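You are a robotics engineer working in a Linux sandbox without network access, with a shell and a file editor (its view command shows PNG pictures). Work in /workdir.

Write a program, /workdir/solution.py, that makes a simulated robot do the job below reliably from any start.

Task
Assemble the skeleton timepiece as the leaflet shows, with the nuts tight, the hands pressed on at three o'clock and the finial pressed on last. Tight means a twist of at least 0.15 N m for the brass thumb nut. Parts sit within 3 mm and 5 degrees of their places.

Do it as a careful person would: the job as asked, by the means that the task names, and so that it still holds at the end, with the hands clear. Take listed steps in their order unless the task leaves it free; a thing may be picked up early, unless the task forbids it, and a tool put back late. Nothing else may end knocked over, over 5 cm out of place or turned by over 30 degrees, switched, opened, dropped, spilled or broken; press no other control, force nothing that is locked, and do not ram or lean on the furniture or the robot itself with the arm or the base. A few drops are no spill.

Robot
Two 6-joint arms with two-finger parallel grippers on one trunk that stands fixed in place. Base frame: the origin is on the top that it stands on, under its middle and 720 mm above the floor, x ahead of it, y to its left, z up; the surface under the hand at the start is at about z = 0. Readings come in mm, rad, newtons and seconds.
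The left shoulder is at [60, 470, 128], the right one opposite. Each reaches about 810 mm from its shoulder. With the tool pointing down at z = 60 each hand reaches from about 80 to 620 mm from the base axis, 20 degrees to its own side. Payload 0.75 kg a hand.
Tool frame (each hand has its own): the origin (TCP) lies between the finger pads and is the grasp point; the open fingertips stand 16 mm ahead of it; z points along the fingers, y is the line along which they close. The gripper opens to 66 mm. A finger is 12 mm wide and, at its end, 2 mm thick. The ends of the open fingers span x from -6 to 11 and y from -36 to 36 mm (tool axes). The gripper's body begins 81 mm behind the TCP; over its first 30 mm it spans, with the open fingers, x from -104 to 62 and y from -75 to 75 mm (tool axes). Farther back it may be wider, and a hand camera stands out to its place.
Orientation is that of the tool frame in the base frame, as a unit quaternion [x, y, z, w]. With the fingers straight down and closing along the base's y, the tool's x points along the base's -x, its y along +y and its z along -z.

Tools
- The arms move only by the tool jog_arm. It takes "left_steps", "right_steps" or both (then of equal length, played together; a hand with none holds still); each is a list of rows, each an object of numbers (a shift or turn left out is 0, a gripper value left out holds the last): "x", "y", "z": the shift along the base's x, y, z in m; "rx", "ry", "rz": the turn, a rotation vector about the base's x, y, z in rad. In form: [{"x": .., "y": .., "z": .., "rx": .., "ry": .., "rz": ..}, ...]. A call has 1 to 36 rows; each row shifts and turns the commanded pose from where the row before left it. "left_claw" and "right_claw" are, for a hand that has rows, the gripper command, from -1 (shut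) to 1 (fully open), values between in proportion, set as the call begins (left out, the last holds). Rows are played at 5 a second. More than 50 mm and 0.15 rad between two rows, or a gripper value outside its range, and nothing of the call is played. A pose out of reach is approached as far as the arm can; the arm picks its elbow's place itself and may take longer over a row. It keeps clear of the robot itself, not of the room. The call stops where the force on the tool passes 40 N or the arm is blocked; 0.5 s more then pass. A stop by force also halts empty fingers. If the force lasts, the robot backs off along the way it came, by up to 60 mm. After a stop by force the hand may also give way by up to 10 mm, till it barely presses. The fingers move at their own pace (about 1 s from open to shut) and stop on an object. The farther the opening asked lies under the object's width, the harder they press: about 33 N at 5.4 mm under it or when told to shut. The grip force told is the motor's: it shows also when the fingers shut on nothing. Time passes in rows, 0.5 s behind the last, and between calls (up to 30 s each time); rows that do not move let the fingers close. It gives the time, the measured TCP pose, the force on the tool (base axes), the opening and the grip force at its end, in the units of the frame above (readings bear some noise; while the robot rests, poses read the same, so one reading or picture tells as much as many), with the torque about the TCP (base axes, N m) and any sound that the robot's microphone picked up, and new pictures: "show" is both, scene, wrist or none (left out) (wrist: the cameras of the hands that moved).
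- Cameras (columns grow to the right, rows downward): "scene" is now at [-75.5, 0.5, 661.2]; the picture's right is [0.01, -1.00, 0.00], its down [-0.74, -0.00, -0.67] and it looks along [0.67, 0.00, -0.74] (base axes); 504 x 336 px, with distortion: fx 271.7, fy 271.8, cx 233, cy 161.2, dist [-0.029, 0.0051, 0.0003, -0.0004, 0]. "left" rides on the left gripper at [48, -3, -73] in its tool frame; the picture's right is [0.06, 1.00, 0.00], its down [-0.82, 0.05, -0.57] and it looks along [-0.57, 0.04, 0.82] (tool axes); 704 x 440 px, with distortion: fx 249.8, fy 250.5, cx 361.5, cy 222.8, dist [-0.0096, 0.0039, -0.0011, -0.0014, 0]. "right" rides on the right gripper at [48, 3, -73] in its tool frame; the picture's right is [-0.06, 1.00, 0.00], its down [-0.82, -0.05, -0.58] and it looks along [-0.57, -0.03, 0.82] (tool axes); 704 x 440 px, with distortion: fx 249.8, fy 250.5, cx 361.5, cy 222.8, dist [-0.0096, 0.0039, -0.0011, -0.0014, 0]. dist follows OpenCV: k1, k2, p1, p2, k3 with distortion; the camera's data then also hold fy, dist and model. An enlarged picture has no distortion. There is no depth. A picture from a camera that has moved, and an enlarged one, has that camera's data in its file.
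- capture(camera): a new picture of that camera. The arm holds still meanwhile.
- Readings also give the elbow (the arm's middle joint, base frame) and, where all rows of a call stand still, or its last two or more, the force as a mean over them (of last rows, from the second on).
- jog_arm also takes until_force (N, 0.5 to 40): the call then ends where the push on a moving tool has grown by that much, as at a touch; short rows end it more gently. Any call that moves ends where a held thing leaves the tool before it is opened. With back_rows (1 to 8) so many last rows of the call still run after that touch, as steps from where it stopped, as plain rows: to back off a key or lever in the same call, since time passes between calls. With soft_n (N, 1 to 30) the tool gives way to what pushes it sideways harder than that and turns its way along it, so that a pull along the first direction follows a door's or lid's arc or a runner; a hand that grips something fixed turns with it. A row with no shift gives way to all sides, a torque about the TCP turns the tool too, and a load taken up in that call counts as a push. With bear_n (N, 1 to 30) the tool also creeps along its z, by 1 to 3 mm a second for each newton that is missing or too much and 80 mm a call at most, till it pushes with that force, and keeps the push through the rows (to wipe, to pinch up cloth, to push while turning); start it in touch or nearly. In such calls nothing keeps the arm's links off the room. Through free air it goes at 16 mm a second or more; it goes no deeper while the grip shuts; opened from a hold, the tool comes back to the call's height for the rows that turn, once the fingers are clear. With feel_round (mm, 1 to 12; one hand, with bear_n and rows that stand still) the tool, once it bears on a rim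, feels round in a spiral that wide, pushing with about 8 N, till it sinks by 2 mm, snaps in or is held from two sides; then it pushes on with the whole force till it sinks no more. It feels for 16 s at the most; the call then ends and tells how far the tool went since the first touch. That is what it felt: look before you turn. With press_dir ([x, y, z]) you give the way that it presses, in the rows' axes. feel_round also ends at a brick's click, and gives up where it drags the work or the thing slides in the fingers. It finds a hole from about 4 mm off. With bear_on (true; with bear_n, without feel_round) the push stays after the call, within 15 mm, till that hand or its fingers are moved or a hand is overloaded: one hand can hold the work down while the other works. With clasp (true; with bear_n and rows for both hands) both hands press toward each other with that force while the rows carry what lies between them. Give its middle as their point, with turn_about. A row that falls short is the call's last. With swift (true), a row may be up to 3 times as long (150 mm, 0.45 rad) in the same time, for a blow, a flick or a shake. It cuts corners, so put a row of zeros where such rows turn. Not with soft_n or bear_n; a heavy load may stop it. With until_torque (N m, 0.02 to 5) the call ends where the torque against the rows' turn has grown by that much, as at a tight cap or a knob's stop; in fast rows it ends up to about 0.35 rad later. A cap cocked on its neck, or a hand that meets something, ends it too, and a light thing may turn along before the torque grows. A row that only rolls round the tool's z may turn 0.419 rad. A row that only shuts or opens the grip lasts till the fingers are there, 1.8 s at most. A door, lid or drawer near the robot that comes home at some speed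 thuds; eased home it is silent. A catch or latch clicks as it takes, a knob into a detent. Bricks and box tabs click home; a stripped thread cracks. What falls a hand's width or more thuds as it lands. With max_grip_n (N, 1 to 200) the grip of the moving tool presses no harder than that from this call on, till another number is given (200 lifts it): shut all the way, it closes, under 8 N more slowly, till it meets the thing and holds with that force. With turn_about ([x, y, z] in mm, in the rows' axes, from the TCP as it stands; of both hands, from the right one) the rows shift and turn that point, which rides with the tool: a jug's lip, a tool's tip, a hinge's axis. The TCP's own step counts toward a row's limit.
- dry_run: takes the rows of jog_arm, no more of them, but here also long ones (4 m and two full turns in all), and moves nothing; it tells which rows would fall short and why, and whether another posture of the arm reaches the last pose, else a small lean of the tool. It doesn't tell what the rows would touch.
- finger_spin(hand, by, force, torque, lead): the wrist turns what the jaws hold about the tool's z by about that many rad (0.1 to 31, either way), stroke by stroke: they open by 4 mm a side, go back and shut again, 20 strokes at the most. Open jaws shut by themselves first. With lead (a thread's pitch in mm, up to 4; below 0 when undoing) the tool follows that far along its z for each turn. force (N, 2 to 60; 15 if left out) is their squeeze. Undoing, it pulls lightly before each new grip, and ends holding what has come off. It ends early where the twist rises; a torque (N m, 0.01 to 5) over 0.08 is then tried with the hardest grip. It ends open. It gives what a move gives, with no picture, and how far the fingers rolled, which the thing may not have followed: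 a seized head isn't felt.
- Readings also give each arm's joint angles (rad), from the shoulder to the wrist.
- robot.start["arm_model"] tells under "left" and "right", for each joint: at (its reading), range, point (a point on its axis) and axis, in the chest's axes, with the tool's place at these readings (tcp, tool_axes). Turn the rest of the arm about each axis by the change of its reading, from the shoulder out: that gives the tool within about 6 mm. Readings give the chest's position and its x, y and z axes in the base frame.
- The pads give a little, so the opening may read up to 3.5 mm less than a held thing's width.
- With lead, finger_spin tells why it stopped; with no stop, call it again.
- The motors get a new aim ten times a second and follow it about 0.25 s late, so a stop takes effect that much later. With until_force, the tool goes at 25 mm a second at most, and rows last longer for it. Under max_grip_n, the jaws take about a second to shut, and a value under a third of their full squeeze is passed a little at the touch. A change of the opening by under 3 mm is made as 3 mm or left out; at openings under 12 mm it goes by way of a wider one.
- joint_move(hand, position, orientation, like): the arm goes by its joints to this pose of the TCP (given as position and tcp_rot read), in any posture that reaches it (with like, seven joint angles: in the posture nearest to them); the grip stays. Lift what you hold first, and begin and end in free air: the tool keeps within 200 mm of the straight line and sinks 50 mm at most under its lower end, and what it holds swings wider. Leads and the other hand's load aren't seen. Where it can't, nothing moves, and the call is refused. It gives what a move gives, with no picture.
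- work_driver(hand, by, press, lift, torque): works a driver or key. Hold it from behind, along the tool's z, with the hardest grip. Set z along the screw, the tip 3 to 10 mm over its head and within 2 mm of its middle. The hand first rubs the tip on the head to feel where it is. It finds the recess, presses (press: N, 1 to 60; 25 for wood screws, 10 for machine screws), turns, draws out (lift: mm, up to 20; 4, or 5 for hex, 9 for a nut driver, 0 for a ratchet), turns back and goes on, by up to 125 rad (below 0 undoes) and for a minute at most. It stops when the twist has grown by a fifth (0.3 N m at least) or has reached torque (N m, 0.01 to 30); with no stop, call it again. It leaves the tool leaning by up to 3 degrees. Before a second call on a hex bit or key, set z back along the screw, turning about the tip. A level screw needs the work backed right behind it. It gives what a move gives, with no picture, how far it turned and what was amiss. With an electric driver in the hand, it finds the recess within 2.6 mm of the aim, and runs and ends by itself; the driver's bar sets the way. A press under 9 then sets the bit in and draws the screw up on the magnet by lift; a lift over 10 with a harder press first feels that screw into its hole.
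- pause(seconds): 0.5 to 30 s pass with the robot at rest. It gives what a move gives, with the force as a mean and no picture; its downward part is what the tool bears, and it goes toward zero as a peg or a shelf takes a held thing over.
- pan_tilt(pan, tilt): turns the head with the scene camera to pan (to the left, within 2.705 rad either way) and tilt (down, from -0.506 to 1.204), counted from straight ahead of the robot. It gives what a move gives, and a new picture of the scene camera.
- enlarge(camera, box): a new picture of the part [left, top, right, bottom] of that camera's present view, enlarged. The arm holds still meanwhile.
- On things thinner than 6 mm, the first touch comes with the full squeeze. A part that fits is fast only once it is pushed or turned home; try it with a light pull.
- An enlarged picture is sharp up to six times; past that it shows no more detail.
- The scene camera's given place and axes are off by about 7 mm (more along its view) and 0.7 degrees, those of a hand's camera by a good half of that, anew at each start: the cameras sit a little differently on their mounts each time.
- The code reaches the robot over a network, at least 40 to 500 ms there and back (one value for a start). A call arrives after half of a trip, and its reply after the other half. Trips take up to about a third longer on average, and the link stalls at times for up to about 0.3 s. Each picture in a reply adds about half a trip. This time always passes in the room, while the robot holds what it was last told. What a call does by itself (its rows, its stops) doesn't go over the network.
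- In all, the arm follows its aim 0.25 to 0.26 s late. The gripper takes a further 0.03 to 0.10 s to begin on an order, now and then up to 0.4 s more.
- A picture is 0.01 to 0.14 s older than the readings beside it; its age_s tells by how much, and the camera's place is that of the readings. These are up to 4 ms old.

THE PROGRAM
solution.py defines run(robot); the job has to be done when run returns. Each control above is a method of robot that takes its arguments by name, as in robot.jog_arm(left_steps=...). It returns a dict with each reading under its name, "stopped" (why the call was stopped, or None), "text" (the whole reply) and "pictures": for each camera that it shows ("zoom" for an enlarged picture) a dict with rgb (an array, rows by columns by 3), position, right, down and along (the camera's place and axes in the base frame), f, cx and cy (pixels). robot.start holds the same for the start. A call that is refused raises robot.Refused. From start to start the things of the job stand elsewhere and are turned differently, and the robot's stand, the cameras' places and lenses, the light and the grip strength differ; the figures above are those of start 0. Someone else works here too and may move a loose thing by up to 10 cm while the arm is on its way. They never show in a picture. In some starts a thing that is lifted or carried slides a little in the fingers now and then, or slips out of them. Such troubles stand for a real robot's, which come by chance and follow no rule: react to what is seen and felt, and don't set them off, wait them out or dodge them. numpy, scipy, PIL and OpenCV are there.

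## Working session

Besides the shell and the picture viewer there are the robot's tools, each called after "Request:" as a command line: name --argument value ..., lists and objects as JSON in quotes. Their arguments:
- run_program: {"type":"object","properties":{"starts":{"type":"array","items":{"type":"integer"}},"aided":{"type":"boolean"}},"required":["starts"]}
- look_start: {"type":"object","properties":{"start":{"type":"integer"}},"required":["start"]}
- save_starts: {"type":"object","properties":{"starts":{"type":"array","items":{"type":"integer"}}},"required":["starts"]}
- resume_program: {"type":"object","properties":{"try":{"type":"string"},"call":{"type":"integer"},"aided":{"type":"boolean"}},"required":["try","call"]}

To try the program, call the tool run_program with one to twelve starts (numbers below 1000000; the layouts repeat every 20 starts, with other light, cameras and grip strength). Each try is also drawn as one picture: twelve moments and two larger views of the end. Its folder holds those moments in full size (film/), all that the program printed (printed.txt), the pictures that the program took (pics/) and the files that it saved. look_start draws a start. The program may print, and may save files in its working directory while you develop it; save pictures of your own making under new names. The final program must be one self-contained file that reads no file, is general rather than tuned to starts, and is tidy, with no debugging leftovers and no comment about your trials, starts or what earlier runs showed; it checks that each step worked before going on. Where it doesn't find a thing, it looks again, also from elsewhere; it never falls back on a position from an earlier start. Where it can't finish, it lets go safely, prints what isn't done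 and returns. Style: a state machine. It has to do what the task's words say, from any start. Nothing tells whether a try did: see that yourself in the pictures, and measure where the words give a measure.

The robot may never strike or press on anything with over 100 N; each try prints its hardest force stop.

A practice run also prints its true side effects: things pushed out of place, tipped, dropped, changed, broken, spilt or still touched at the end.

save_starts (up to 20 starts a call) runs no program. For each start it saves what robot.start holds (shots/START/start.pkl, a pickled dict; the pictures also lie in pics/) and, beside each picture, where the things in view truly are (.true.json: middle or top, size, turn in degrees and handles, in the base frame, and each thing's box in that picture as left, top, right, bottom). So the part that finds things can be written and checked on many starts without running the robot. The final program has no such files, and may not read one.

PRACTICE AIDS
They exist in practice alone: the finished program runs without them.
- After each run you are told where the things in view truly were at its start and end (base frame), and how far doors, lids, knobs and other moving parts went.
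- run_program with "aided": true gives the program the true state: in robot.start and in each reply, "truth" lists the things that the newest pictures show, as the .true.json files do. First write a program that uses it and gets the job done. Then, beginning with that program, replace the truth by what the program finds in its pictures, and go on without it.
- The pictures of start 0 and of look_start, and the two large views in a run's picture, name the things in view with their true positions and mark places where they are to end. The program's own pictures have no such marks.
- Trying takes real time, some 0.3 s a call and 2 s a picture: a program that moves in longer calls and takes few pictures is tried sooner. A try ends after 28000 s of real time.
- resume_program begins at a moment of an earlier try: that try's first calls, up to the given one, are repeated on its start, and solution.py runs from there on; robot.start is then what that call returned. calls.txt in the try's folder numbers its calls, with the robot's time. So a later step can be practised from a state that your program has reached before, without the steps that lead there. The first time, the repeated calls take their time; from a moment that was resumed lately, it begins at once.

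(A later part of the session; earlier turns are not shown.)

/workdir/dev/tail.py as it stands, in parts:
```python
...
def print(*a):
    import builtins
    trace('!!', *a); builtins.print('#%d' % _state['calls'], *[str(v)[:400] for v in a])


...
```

Request:
run_program --starts '[210,211,212,213,214,215,216,217,218,219]' --aided false

```text
start 210: the program ran to its end; ended at 2071 s after 1268 calls; force stops 0; side effects: none; picture: runs/053_start210/film.png
truly, at the start (base frame, mm): mainspring barrel middle [476.0, 335.0, 32.0], turned -90.0 degrees; center wheel middle [387.0, 374.0, 32.0], turned 152.0 degrees; third wheel middle [476.0, 250.0, 32.0], turned -90.0 degrees; fourth wheel middle [411.0, 190.0, 32.0], turned -90.0 degrees; escape wheel middle [261.0, 161.0, 32.0], turned -134.0 degrees; pallet anchor middle [358.0, 196.0, 32.0], turned 101.0 degrees; brass pillar middle [255.0, 381.0, 33.0], turned 57.0 degrees; bridge bar middle [281.0, 0.0, 24.0], turned -90.0 degrees; clock face middle [389.0, -251.0, 18.0], turned -36.0 degrees; bell stem middle [501.0, -214.0, 35.0], turned 59.0 degrees; steel bell middle [393.0, -386.0, 20.0], turned -82.0 degrees; brass thumb nut middle [241.0, -157.0, 17.0], turned 127.0 degrees; brass thumb nut middle [326.0, -260.0, 17.0], turned -90.0 degrees; brass thumb nut middle [334.0, -418.0, 7.0], turned -111.0 degrees; short hour pointer middle [416.0, -179.0, 15.0], turned 160.0 degrees; brass finial middle [497.0, -319.0, 17.0], turned -27.0 degrees
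truly, at the end (base frame, mm): mainspring barrel middle [396.0, 75.0, 58.0], turned -148.0 degrees; center wheel middle [396.0, 38.0, 58.0], turned 117.0 degrees; third wheel middle [396.0, 4.0, 58.0], turned 1.0 degrees; fourth wheel middle [396.0, -26.0, 58.0], turned 135.0 degrees; brass pillar middle [397.0, 118.0, 58.0], turned 156.0 degrees; brass pillar middle [397.0, -107.0, 58.0], turned -157.0 degrees; bridge bar middle [397.0, 5.0, 85.0], turned -90.0 degrees; clock face middle [396.0, 37.0, 91.0], turned -89.0 degrees; bell stem middle [456.0, -50.0, 61.0], turned 110.0 degrees; steel bell middle [457.0, -50.0, 78.0], turned -83.0 degrees; brass thumb nut middle [396.0, -106.0, 95.0], turned 131.0 degrees; brass thumb nut middle [396.0, 118.0, 95.0], turned -95.0 degrees; brass thumb nut middle [456.0, -50.0, 94.0], turned 131.0 degrees; short hour pointer middle [396.0, 32.0, 104.0], turned -90.0 degrees; long minute pointer middle [406.0, 38.0, 114.0], turned -90.0 degrees; brass finial middle [396.0, 38.0, 126.0], turned 2.0 degrees

start 211: the program ran to its end; ended at 1652 s after 1266 calls; force stops 0; side effects: none; picture: runs/053_start211/film.png
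truly, at the start (base frame, mm): mainspring barrel middle [393.0, 257.0, 33.0], turned -133.0 degrees; center wheel middle [362.0, 350.0, 22.0], turned -142.0 degrees; third wheel middle [511.0, 325.0, 32.0], turned -1.0 degrees; fourth wheel middle [489.0, 131.0, 32.0], turned -47.0 degrees; pallet anchor middle [360.0, 157.0, 32.0], turned 69.0 degrees; brass pillar middle [248.0, 365.0, 8.0], turned -172.0 degrees; bridge bar middle [281.0, -50.0, 24.0], turned -90.0 degrees; clock face middle [388.0, -278.0, 17.0], turned -105.0 degrees; bell stem middle [519.0, -261.0, 35.0], turned 37.0 degrees; steel bell middle [481.0, -320.0, 20.0], turned -90.0 degrees; brass thumb nut middle [309.0, -225.0, 17.0], turned -8.0 degrees; brass thumb nut middle [328.0, -333.0, 17.0], turned 3.0 degrees; brass thumb nut middle [316.0, -380.0, 17.0], turned -90.0 degrees; short hour pointer middle [461.0, -229.0, 15.0], turned -39.0 degrees; timepiece back plate middle [418.0, -50.0, 68.0], turned -90.0 degrees; clock job board middle [366.0, -50.0, 12.0], turned -90.0 degrees
truly, at the end (base frame, mm): mainspring barrel middle [396.0, 24.0, 58.0], turned -156.0 degrees; center wheel middle [395.0, -12.0, 58.0], turned -171.0 degrees; third wheel middle [396.0, -47.0, 58.0], turned 88.0 degrees; fourth wheel middle [396.0, -76.0, 58.0], turned -48.0 degrees; escape wheel middle [396.0, -104.0, 58.0], turned -146.0 degrees; pallet anchor middle [396.0, -123.0, 58.0], turned -89.0 degrees; brass pillar middle [396.0, 68.0, 58.0], turned 53.0 degrees; bridge bar middle [396.0, -45.0, 85.0], turned -90.0 degrees; clock face middle [396.0, -13.0, 91.0], turned -89.0 degrees; bell stem middle [456.0, -101.0, 61.0], turned -12.0 degrees; steel bell middle [456.0, -101.0, 78.0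], turned -33.0 degrees; brass thumb nut middle [456.0, -100.0, 94.0], turned -89.0 degrees; brass thumb nut middle [396.0, 68.0, 95.0], turned -140.0 degrees; short hour pointer middle [396.0, -18.0, 104.0], turned -90.0 degrees; long minute pointer middle [406.0, -12.0, 114.0], turned -90.0 degrees; brass finial middle [396.0, -12.0, 126.0], turned 162.0 degrees
step 4, pick: stopped in row 6 (left hand): the held thing left the tool; the commanded pose is now the measured one

start 212: the program ran to its end; ended at 1807 s after 1306 calls; force stops 0; side effects: none; picture: runs/053_start212/film.png
truly, at the start (base frame, mm): mainspring barrel middle [514.0, 438.0, 32.0], turned -146.0 degrees; center wheel middle [386.0, 385.0, 32.0], turned -90.0 degrees; third wheel middle [437.0, 293.0, 32.0], turned 126.0 degrees; fourth wheel middle [419.0, 230.0, 32.0], turned 1.0 degrees; pallet anchor middle [354.0, 246.0, 32.0], turned -118.0 degrees; brass pillar middle [293.0, 466.0, 8.0], turned 1.0 degrees; bridge bar middle [281.0, 50.0, 24.0], turned -90.0 degrees; clock face middle [388.0, -226.0, 18.0], turned -119.0 degrees; bell stem middle [403.0, -164.0, 35.0], turned 83.0 degrees; steel bell middle [481.0, -220.0, 20.0], turned -90.0 degrees; brass thumb nut middle [326.0, -140.0, 17.0], turned -90.0 degrees; brass thumb nut middle [326.0, -210.0, 17.0], turned -90.0 degrees; brass thumb nut middle [314.0, -353.0, 11.0], turned -4.0 degrees; short hour pointer middle [494.0, -105.0, 15.0], turned 172.0 degrees; long minute pointer middle [416.0, -200.0, 15.0], turned -90.0 degrees; brass finial middle [488.0, -280.0, 17.0], turned 108.0 degrees
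truly, at the end (base frame, mm): mainspring barrel middle [397.0, 125.0, 58.0], turned 132.0 degrees; center wheel middle [397.0, 88.0, 58.0], turned -115.0 degrees; third wheel middle [397.0, 54.0, 58.0], turned 72.0 degrees; fourth wheel middle [396.0, 24.0, 58.0], turned -24.0 degrees; escape wheel middle [396.0, -2.0, 58.0], turned -170.0 degrees; pallet anchor middle [397.0, -23.0, 58.0], turned -90.0 degrees; brass pillar middle [396.0, -56.0, 58.0], turned 98.0 degrees; brass pillar middle [397.0, 168.0, 58.0], turned -14.0 degrees; bridge bar middle [397.0, 57.0, 85.0], turned -90.0 degrees; clock face middle [396.0, 89.0, 91.0], turned -90.0 degrees; bell stem middle [457.0, 0.0, 61.0], turned 75.0 degrees; steel bell middle [456.0, 0.0, 78.0], turned -42.0 degrees; brass thumb nut middle [396.0, -56.0, 95.0], turned -140.0 degrees; brass thumb nut middle [397.0, 168.0, 95.0], turned -126.0 degrees; brass thumb nut middle [456.0, 0.0, 94.0], turned 50.0 degrees; short hour pointer middle [397.0, 83.0, 104.0], turned -90.0 degrees
step 15, pick: the fingers were stopped on their way down

start 213: the program ran to its end; ended at 1904 s after 1330 calls; force stops 0; side effects: none; picture: runs/053_start213/film.png
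truly, at the start (base frame, mm): center wheel middle [377.0, 408.0, 20.0], turned 168.0 degrees; third wheel middle [492.0, 266.0, 32.0], turned -67.0 degrees; fourth wheel middle [411.0, 190.0, 32.0], turned -90.0 degrees; escape wheel middle [366.0, 255.0, 32.0], turned -90.0 degrees; pallet anchor middle [340.0, 202.0, 32.0], turned 54.0 degrees; brass pillar middle [330.0, 318.0, 33.0], turned 133.0 degrees; bridge bar middle [281.0, 0.0, 24.0], turned -90.0 degrees; bell stem middle [373.0, -187.0, 35.0], turned -152.0 degrees; steel bell middle [501.0, -389.0, 20.0], turned -1.0 degrees; brass thumb nut middle [241.0, -175.0, 17.0], turned -134.0 degrees; brass thumb nut middle [326.0, -260.0, 17.0], turned -90.0 degrees; brass thumb nut middle [316.0, -330.0, 17.0], turned -90.0 degrees; short hour pointer middle [416.0, -175.0, 15.0], turned -152.0 degrees; long minute pointer middle [485.0, -273.0, 15.0], turned -68.0 degrees; timepiece back plate middle [418.0, 0.0, 68.0], turned -90.0 degrees; clock job board middle [366.0, 0.0, 12.0], turned -90.0 degrees
truly, at the end (base frame, mm): mainspring barrel middle [397.0, 75.0, 58.0], turned -20.0 degrees; center wheel middle [396.0, 39.0, 58.0], turned -76.0 degrees; third wheel middle [395.0, 5.0, 58.0], turned -115.0 degrees; fourth wheel middle [396.0, -26.0, 58.0], turned 129.0 degrees; escape wheel middle [396.0, -52.0, 58.0], turned -121.0 degrees; brass pillar middle [396.0, -106.0, 58.0], turned 111.0 degrees; brass pillar middle [396.0, 118.0, 58.0], turned 55.0 degrees; bridge bar middle [395.0, 7.0, 85.0], turned -90.0 degrees; clock face middle [395.0, 38.0, 91.0], turned -90.0 degrees; bell stem middle [455.0, -50.0, 61.0], turned -146.0 degrees; steel bell middle [456.0, -49.0, 78.0], turned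 45.0 degrees; brass thumb nut middle [396.0, -106.0, 95.0], turned -125.0 degrees; brass thumb nut middle [456.0, -50.0, 94.0], turned -77.0 degrees; brass thumb nut middle [396.0, 118.0, 95.0], turned -93.0 degrees; short hour pointer middle [396.0, 33.0, 104.0], turned -92.0 degrees; long minute pointer middle [406.0, 38.0, 114.0], turned -91.0 degrees
step 17, pick: it is not where it was

start 214: the program ran to its end; ended at 1462 s after 1198 calls; force stops 0; side effects: none; picture: runs/053_start214/film.png
truly, at the start (base frame, mm): mainspring barrel middle [472.0, 367.0, 32.0], turned 52.0 degrees; center wheel middle [351.0, 399.0, 22.0], turned 143.0 degrees; third wheel middle [476.0, 250.0, 32.0], turned -90.0 degrees; fourth wheel middle [450.0, 177.0, 32.0], turned -163.0 degrees; escape wheel middle [347.0, 277.0, 32.0], turned 5.0 degrees; pallet anchor middle [331.0, 197.0, 32.0], turned -90.0 degrees; brass pillar middle [220.0, 382.0, 33.0], turned -124.0 degrees; brass pillar middle [212.0, 186.0, 33.0], turned -18.0 degrees; bridge bar middle [281.0, 0.0, 24.0], turned -90.0 degrees; clock face middle [377.0, -370.0, 19.0], turned 119.0 degrees; bell stem middle [437.0, -168.0, 35.0], turned -29.0 degrees; steel bell middle [494.0, -247.0, 20.0], turned 114.0 degrees; brass thumb nut middle [234.0, -131.0, 17.0], turned -116.0 degrees; brass thumb nut middle [297.0, -158.0, 17.0], turned 100.0 degrees; brass thumb nut middle [316.0, -330.0, 17.0], turned -90.0 degrees; short hour pointer middle [406.0, -195.0, 15.0], turned -90.0 degrees
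truly, at the end (base frame, mm): mainspring barrel middle [395.0, 74.0, 58.0], turned -12.0 degrees; center wheel middle [396.0, 37.0, 58.0], turned 100.0 degrees; third wheel middle [396.0, 2.0, 58.0], turned -158.0 degrees; fourth wheel middle [395.0, -27.0, 58.0], turned -133.0 degrees; escape wheel middle [395.0, -53.0, 58.0], turned -30.0 degrees; pallet anchor middle [396.0, -73.0, 58.0], turned -90.0 degrees; brass pillar middle [396.0, -106.0, 58.0], turned -158.0 degrees; brass pillar middle [396.0, 118.0, 58.0], turned 115.0 degrees; bridge bar middle [395.0, 5.0, 85.0], turned -90.0 degrees; clock face middle [395.0, 37.0, 91.0], turned -90.0 degrees; bell stem middle [456.0, -51.0, 61.0], turned -115.0 degrees; steel bell middle [456.0, -51.0, 78.0], turned 155.0 degrees; brass thumb nut middle [396.0, -107.0, 95.0], turned -104.0 degrees; brass thumb nut middle [456.0, -51.0, 94.0], turned 79.0 degrees; brass thumb nut middle [396.0, 117.0, 95.0], turned -87.0 degrees; short hour pointer middle [396.0, 32.0, 104.0], turned -90.0 degrees
step 7, pick: stopped in row 6 (right hand): the held thing left the tool; the commanded pose is now the measured one

start 215: the program ran to its end; ended at 1702 s after 1266 calls; force stops 0; side effects: none; picture: runs/053_start215/film.png
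truly, at the start (base frame, mm): mainspring barrel middle [472.0, 426.0, 32.0], turned -34.0 degrees; center wheel middle [414.0, 274.0, 32.0], turned 1.0 degrees; third wheel middle [540.0, 342.0, 22.0], turned 113.0 degrees; fourth wheel middle [496.0, 233.0, 32.0], turned 55.0 degrees; escape wheel middle [190.0, 172.0, 22.0], turned -86.0 degrees; pallet anchor middle [333.0, 225.0, 32.0], turned -159.0 degrees; brass pillar middle [322.0, 384.0, 33.0], turned -95.0 degrees; brass pillar middle [233.0, 163.0, 33.0], turned 164.0 degrees; bridge bar middle [281.0, 50.0, 24.0], turned -90.0 degrees; clock face middle [421.0, -341.0, 13.0], turned 173.0 degrees; bell stem middle [330.0, -146.0, 35.0], turned 137.0 degrees; steel bell middle [481.0, -220.0, 20.0], turned -90.0 degrees; brass thumb nut middle [289.0, -136.0, 17.0], turned -7.0 degrees; brass thumb nut middle [326.0, -210.0, 17.0], turned -90.0 degrees; brass thumb nut middle [313.0, -348.0, 10.0], turned 44.0 degrees; short hour pointer middle [397.0, -114.0, 15.0], turned -176.0 degrees
truly, at the end (base frame, mm): mainspring barrel middle [397.0, 126.0, 58.0], turned -102.0 degrees; center wheel middle [397.0, 88.0, 58.0], turned -12.0 degrees; third wheel middle [397.0, 54.0, 58.0], turned -92.0 degrees; fourth wheel middle [397.0, 24.0, 58.0], turned 11.0 degrees; escape wheel middle [397.0, -3.0, 58.0], turned -78.0 degrees; brass pillar middle [397.0, 168.0, 58.0], turned 11.0 degrees; brass pillar middle [397.0, -57.0, 58.0], turned 169.0 degrees; bridge bar middle [397.0, 55.0, 85.0], turned -90.0 degrees; clock face middle [397.0, 87.0, 91.0], turned -90.0 degrees; bell stem middle [457.0, 0.0, 61.0], turned 170.0 degrees; steel bell middle [457.0, 1.0, 78.0], turned -79.0 degrees; brass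 thumb nut middle [397.0, 168.0, 95.0], turned -93.0 degrees; brass thumb nut middle [457.0, 0.0, 94.0], turned -170.0 degrees; short hour pointer middle [397.0, 82.0, 104.0], turned -89.0 degrees; long minute pointer middle [407.0, 88.0, 114.0], turned -90.0 degrees; brass finial middle [397.0, 88.0, 126.0], turned 68.0 degrees

start 216: the program ran to its end; ended at 1693 s after 1237 calls; force stops 0; side effects: none; picture: runs/053_start216/film.png
truly, at the start (base frame, mm): mainspring barrel middle [505.0, 405.0, 28.0], turned -63.0 degrees; center wheel middle [424.0, 402.0, 22.0], turned 0.0 degrees; third wheel middle [460.0, 321.0, 32.0], turned -93.0 degrees; fourth wheel middle [493.0, 175.0, 32.0], turned -165.0 degrees; pallet anchor middle [331.0, 197.0, 32.0], turned -90.0 degrees; brass pillar middle [331.0, 343.0, 33.0], turned 5.0 degrees; brass pillar middle [221.0, 118.0, 33.0], turned 56.0 degrees; bridge bar middle [281.0, 0.0, 24.0], turned -90.0 degrees; clock face middle [423.0, -382.0, 17.0], turned 98.0 degrees; bell stem middle [517.0, -170.0, 35.0], turned 79.0 degrees; steel bell middle [486.0, -295.0, 20.0], turned 62.0 degrees; brass thumb nut middle [253.0, -171.0, 17.0], turned 114.0 degrees; brass thumb nut middle [327.0, -204.0, 17.0], turned -18.0 degrees; brass thumb nut middle [316.0, -330.0, 17.0], turned -90.0 degrees; short hour pointer middle [457.0, -200.0, 15.0], turned -7.0 degrees; clock job board middle [366.0, 0.0, 12.0], turned -90.0 degrees
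truly, at the end (base frame, mm): mainspring barrel middle [396.0, 75.0, 58.0], turned -57.0 degrees; center wheel middle [397.0, 38.0, 58.0], turned -44.0 degrees; third wheel middle [397.0, 3.0, 58.0], turned -158.0 degrees; fourth wheel middle [396.0, -26.0, 58.0], turned -154.0 degrees; escape wheel middle [397.0, -54.0, 58.0], turned 6.0 degrees; pallet anchor middle [396.0, -74.0, 58.0], turned -90.0 degrees; brass pillar middle [396.0, -106.0, 58.0], turned -22.0 degrees; brass pillar middle [397.0, 117.0, 58.0], turned -167.0 degrees; bridge bar middle [396.0, 6.0, 85.0], turned -90.0 degrees; clock face middle [397.0, 38.0, 91.0], turned -90.0 degrees; bell stem middle [456.0, -50.0, 61.0], turned 120.0 degrees; steel bell middle [456.0, -51.0, 78.0], turned 96.0 degrees; brass thumb nut middle [396.0, 118.0, 95.0], turned 97.0 degrees; brass thumb nut middle [396.0, -106.0, 95.0], turned 8.0 degrees; brass thumb nut middle [456.0, -50.0, 94.0], turned -93.0 degrees; short hour pointer middle [396.0, 32.0, 104.0], turned -89.0 degrees
step 1, pick: the fingers were stopped on their way down
step 6, insert: the part has slid too far in the fingers

start 217: the program ran to its end; ended at 1907 s after 1341 calls; force stops 0; side effects: none; picture: runs/053_start217/film.png
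truly, at the start (base frame, mm): mainspring barrel middle [529.0, 327.0, 32.0], turned 92.0 degrees; center wheel middle [379.0, 426.0, 20.0], turned 128.0 degrees; third wheel middle [360.0, 317.0, 32.0], turned -103.0 degrees; fourth wheel middle [426.0, 175.0, 32.0], turned 16.0 degrees; pallet anchor middle [495.0, 210.0, 32.0], turned -116.0 degrees; brass pillar middle [313.0, 422.0, 8.0], turned 179.0 degrees; bridge bar middle [281.0, 0.0, 24.0], turned -90.0 degrees; clock face middle [350.0, -316.0, 17.0], turned 85.0 degrees; bell stem middle [396.0, -209.0, 35.0], turned -149.0 degrees; steel bell middle [483.0, -257.0, 20.0], turned -79.0 degrees; brass thumb nut middle [250.0, -177.0, 17.0], turned 64.0 degrees; brass thumb nut middle [326.0, -260.0, 17.0], turned -90.0 degrees; brass thumb nut middle [327.0, -379.0, 17.0], turned -147.0 degrees; short hour pointer middle [352.0, -192.0, 15.0], turned 140.0 degrees; long minute pointer middle [393.0, -395.0, 12.0], turned -51.0 degrees; timepiece back plate middle [418.0, 0.0, 68.0], turned -90.0 degrees
truly, at the end (base frame, mm): mainspring barrel middle [396.0, 76.0, 58.0], turned -11.0 degrees; center wheel middle [397.0, 38.0, 58.0], turned -31.0 degrees; third wheel middle [396.0, 5.0, 58.0], turned -164.0 degrees; fourth wheel middle [397.0, -26.0, 58.0], turned 25.0 degrees; escape wheel middle [396.0, -53.0, 58.0], turned -94.0 degrees; pallet anchor middle [397.0, -73.0, 58.0], turned -90.0 degrees; brass pillar middle [396.0, -105.0, 58.0], turned 104.0 degrees; brass pillar middle [396.0, 119.0, 58.0], turned 100.0 degrees; bridge bar middle [396.0, 7.0, 85.0], turned -90.0 degrees; clock face middle [396.0, 40.0, 91.0], turned -91.0 degrees; bell stem middle [457.0, -49.0, 61.0], turned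 -138.0 degrees; steel bell middle [456.0, -49.0, 78.0], turned -53.0 degrees; brass thumb nut middle [456.0, -49.0, 94.0], turned -73.0 degrees; brass thumb nut middle [396.0, 119.0, 95.0], turned -121.0 degrees; short hour pointer middle [396.0, 33.0, 104.0], turned -89.0 degrees; long minute pointer middle [406.0, 39.0, 114.0], turned -90.0 degrees

start 218: the program ran to its end; ended at 1364 s after 1078 calls; force stops 0; side effects: none; picture: runs/053_start218/film.png
truly, at the start (base frame, mm): mainspring barrel middle [471.0, 382.0, 32.0], turned 7.0 degrees; center wheel middle [318.0, 366.0, 32.0], turned -29.0 degrees; third wheel middle [426.0, 250.0, 32.0], turned -90.0 degrees; fourth wheel middle [393.0, 177.0, 32.0], turned 170.0 degrees; escape wheel middle [296.0, 293.0, 32.0], turned -86.0 degrees; pallet anchor middle [281.0, 197.0, 32.0], turned -90.0 degrees; bridge bar middle [231.0, 0.0, 24.0], turned -90.0 degrees; clock face middle [424.0, -234.0, 17.0], turned 150.0 degrees; bell stem middle [335.0, -217.0, 35.0], turned 88.0 degrees; steel bell middle [305.0, -403.0, 17.0], turned 82.0 degrees; brass thumb nut middle [276.0, -260.0, 17.0], turned -90.0 degrees; brass thumb nut middle [278.0, -302.0, 17.0], turned 100.0 degrees; short hour pointer middle [372.0, -197.0, 15.0], turned -60.0 degrees; long minute pointer middle [399.0, -388.0, 15.0], turned 177.0 degrees; brass finial middle [400.0, -348.0, 17.0], turned -177.0 degrees; timepiece back plate middle [368.0, 0.0, 68.0], turned -90.0 degrees
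truly, at the end (base frame, mm): mainspring barrel middle [346.0, 74.0, 58.0], turned -56.0 degrees; center wheel middle [346.0, 37.0, 58.0], turned -63.0 degrees; third wheel middle [347.0, 3.0, 58.0], turned 13.0 degrees; fourth wheel middle [346.0, -27.0, 58.0], turned 150.0 degrees; escape wheel middle [346.0, -54.0, 58.0], turned -123.0 degrees; pallet anchor middle [346.0, -74.0, 58.0], turned -90.0 degrees; brass pillar middle [346.0, -107.0, 58.0], turned 125.0 degrees; brass pillar middle [346.0, 118.0, 58.0], turned -14.0 degrees; bridge bar middle [347.0, 4.0, 85.0], turned -90.0 degrees; clock face middle [346.0, 37.0, 91.0], turned -90.0 degrees; bell stem middle [406.0, -50.0, 61.0], turned 88.0 degrees; steel bell middle [407.0, -50.0, 78.0], turned -147.0 degrees; brass thumb nut middle [346.0, 117.0, 95.0], turned -67.0 degrees; short hour pointer middle [346.0, 32.0, 104.0], turned -90.0 degrees; long minute pointer middle [356.0, 37.0, 114.0], turned -90.0 degrees; brass finial middle [346.0, 37.0, 126.0], turned -59.0 degrees

start 219: the program ran to its end; ended at 1701 s after 1228 calls; force stops 0; side effects: none; picture: runs/053_start219/film.png
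truly, at the start (base frame, mm): mainspring barrel middle [519.0, 387.0, 32.0], turned -136.0 degrees; center wheel middle [386.0, 335.0, 32.0], turned -90.0 degrees; third wheel middle [448.0, 258.0, 32.0], turned 150.0 degrees; fourth wheel middle [411.0, 190.0, 32.0], turned -90.0 degrees; escape wheel middle [236.0, 143.0, 32.0], turned 153.0 degrees; pallet anchor middle [488.0, 168.0, 32.0], turned 7.0 degrees; brass pillar middle [322.0, 415.0, 8.0], turned -2.0 degrees; brass pillar middle [365.0, 276.0, 33.0], turned 149.0 degrees; bridge bar middle [281.0, 0.0, 24.0], turned -90.0 degrees; clock face middle [444.0, -405.0, 12.0], turned 35.0 degrees; bell stem middle [481.0, -163.0, 35.0], turned 105.0 degrees; steel bell middle [493.0, -250.0, 20.0], turned 43.0 degrees; brass thumb nut middle [219.0, -177.0, 17.0], turned -142.0 degrees; brass thumb nut middle [326.0, -260.0, 17.0], turned -90.0 degrees; brass thumb nut middle [330.0, -377.0, 17.0], turned 13.0 degrees; short hour pointer middle [347.0, -200.0, 15.0], turned -149.0 degrees
truly, at the end (base frame, mm): mainspring barrel middle [397.0, 75.0, 58.0], turned 167.0 degrees; center wheel middle [396.0, 38.0, 58.0], turned -124.0 degrees; third wheel middle [396.0, 3.0, 58.0], turned 98.0 degrees; fourth wheel middle [396.0, -27.0, 58.0], turned 133.0 degrees; escape wheel middle [396.0, -53.0, 58.0], turned 161.0 degrees; pallet anchor middle [396.0, -73.0, 58.0], turned -90.0 degrees; brass pillar middle [396.0, -107.0, 58.0], turned -131.0 degrees; brass pillar middle [395.0, 118.0, 58.0], turned -98.0 degrees; bridge bar middle [396.0, 7.0, 85.0], turned -90.0 degrees; clock face middle [395.0, 38.0, 91.0], turned -90.0 degrees; bell stem middle [457.0, -50.0, 61.0], turned 113.0 degrees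; steel bell middle [457.0, -50.0, 78.0], turned 81.0 degrees; brass thumb nut middle [396.0, -106.0, 95.0], turned -127.0 degrees; brass thumb nut middle [396.0, 118.0, 95.0], turned -118.0 degrees; brass thumb nut middle [456.0, -50.0, 94.0], turned -1.0 degrees; short hour pointer middle [396.0, 32.0, 104.0], turned -91.0 degrees
```

```bash
cd /workdir; md5sum solution.py /tmp/final_053.py runs/053_start210/solution.py; python - <<'EOF'
import cv2,numpy as np,glob
def zs(s): return sorted(glob.glob(f'runs/053_start{s}/pics/*zoom.png'),key=lambda f:int(f.split('/')[-1].split('_')[0]))
for k,name in ((-1,'ends'),(-2,'ends2')):
    ims=[]
    for s in range(210,220):
        f=zs(s)[k]; im=cv2.resize(cv2.imread(f),(480,300),interpolation=cv2.INTER_AREA); cv2.putText(im,f'{s} '+f.split('/')[-1],(3,22),0,.7,(0,255,255),2); ims.append(im)
    ims+=[ims[0]*0]*2
    cv2.imwrite(f'view/{name}.png',np.vstack([np.hstack(ims[i:i+4]) for i in (0,4,8)]))
EOF
for s in 210 211 212 213 214 215 216 217 218 219; do echo $s $(grep -c "not done" runs/053_start$s/printed.txt); done
```

```text
80ebc4760e1375fa735a1afbe17f5178  solution.py
80ebc4760e1375fa735a1afbe17f5178  /tmp/final_053.py
80ebc4760e1375fa735a1afbe17f5178  runs/053_start210/solution.py
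210 0
211 0
212 0
213 0
214 0
215 0
216 0
217 0
218 0
219 0
```

View /workdir/view/ends.png

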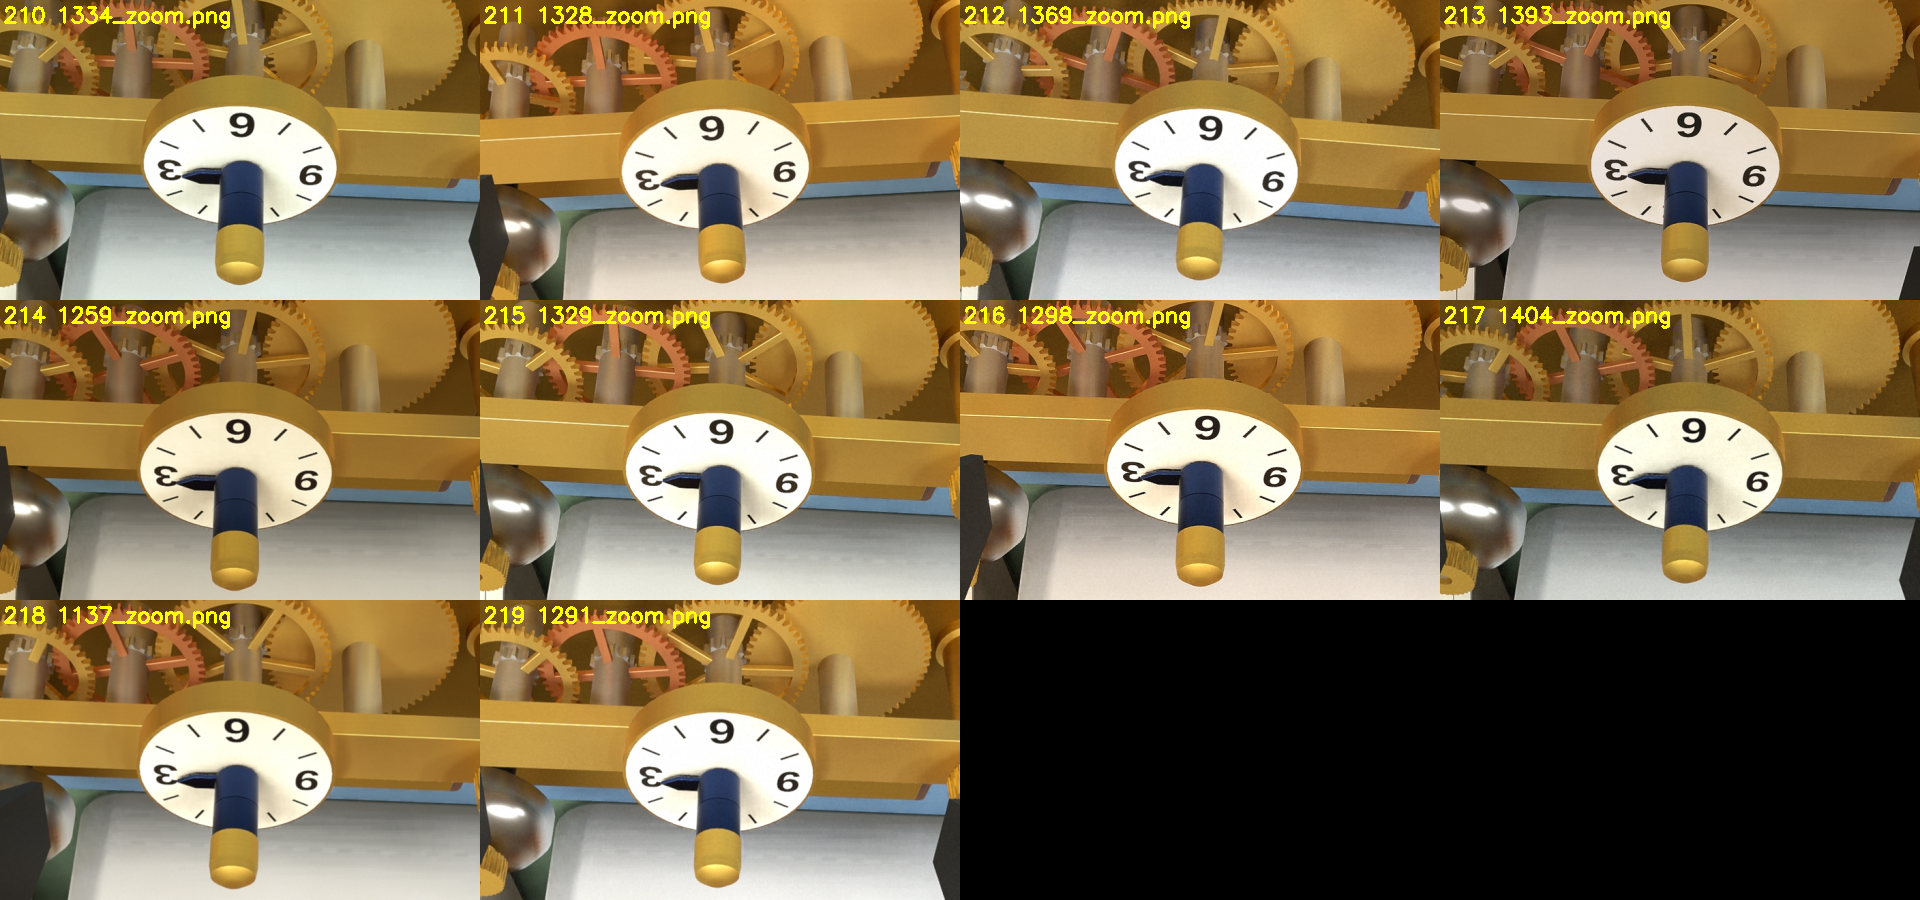

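View /workdir/view/ends2.png

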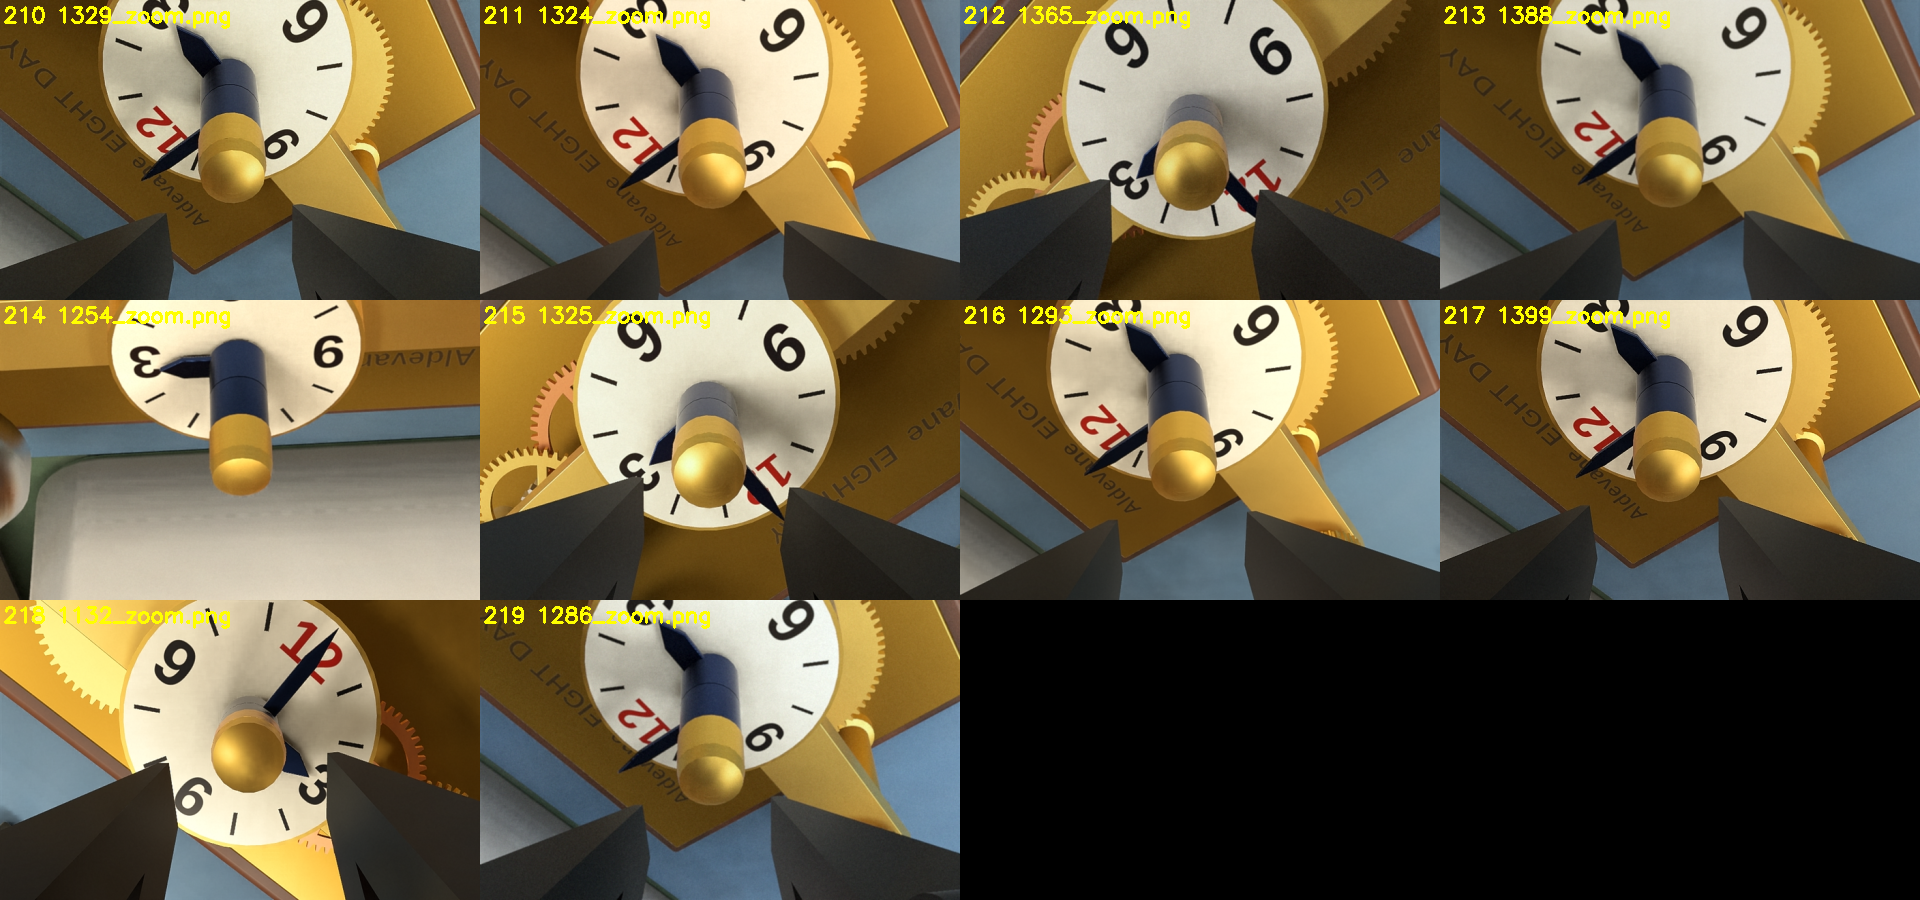

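```bash
cd /workdir && md5sum solution.py && python3 -c "import ast;ast.parse(open('solution.py').read());print('parses')" && wc -l solution.py
```

```text
80ebc4760e1375fa735a1afbe17f5178  solution.py
parses
2825 solution.py
```

```bash
cd /workdir && TZ=UTC stat -c '%y %n' solution.py; TZ=UTC find . -maxdepth 2 -type d \( -name '*051*' -o -name '*052*' -o -name '*053*' \) -printf '%TY-%Tm-%Td %TH:%TM %p\n' | sort | head -40
```

```text
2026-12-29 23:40:46.410388864 +0000 solution.py
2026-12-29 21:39 ./runs/051_start209
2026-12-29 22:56 ./runs/051_start201
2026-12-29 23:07 ./runs/051_start204
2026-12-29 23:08 ./runs/051_start202
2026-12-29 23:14 ./runs/051_start205
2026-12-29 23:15 ./runs/051_start200
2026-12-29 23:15 ./runs/051_start208
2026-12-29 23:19 ./runs/051_start203
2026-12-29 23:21 ./runs/051_start206
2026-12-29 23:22 ./runs/051_start207
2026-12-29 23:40 ./runs/052_start209
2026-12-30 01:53 ./runs/053_start218
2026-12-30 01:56 ./runs/053_start214
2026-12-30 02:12 ./runs/053_start211
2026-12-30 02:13 ./runs/053_start215
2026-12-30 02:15 ./runs/053_start216
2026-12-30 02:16 ./runs/053_start212
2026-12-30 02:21 ./runs/053_start219
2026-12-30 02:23 ./runs/053_start217
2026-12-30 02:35 ./runs/053_start210
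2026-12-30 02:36 ./runs/053_start213
```

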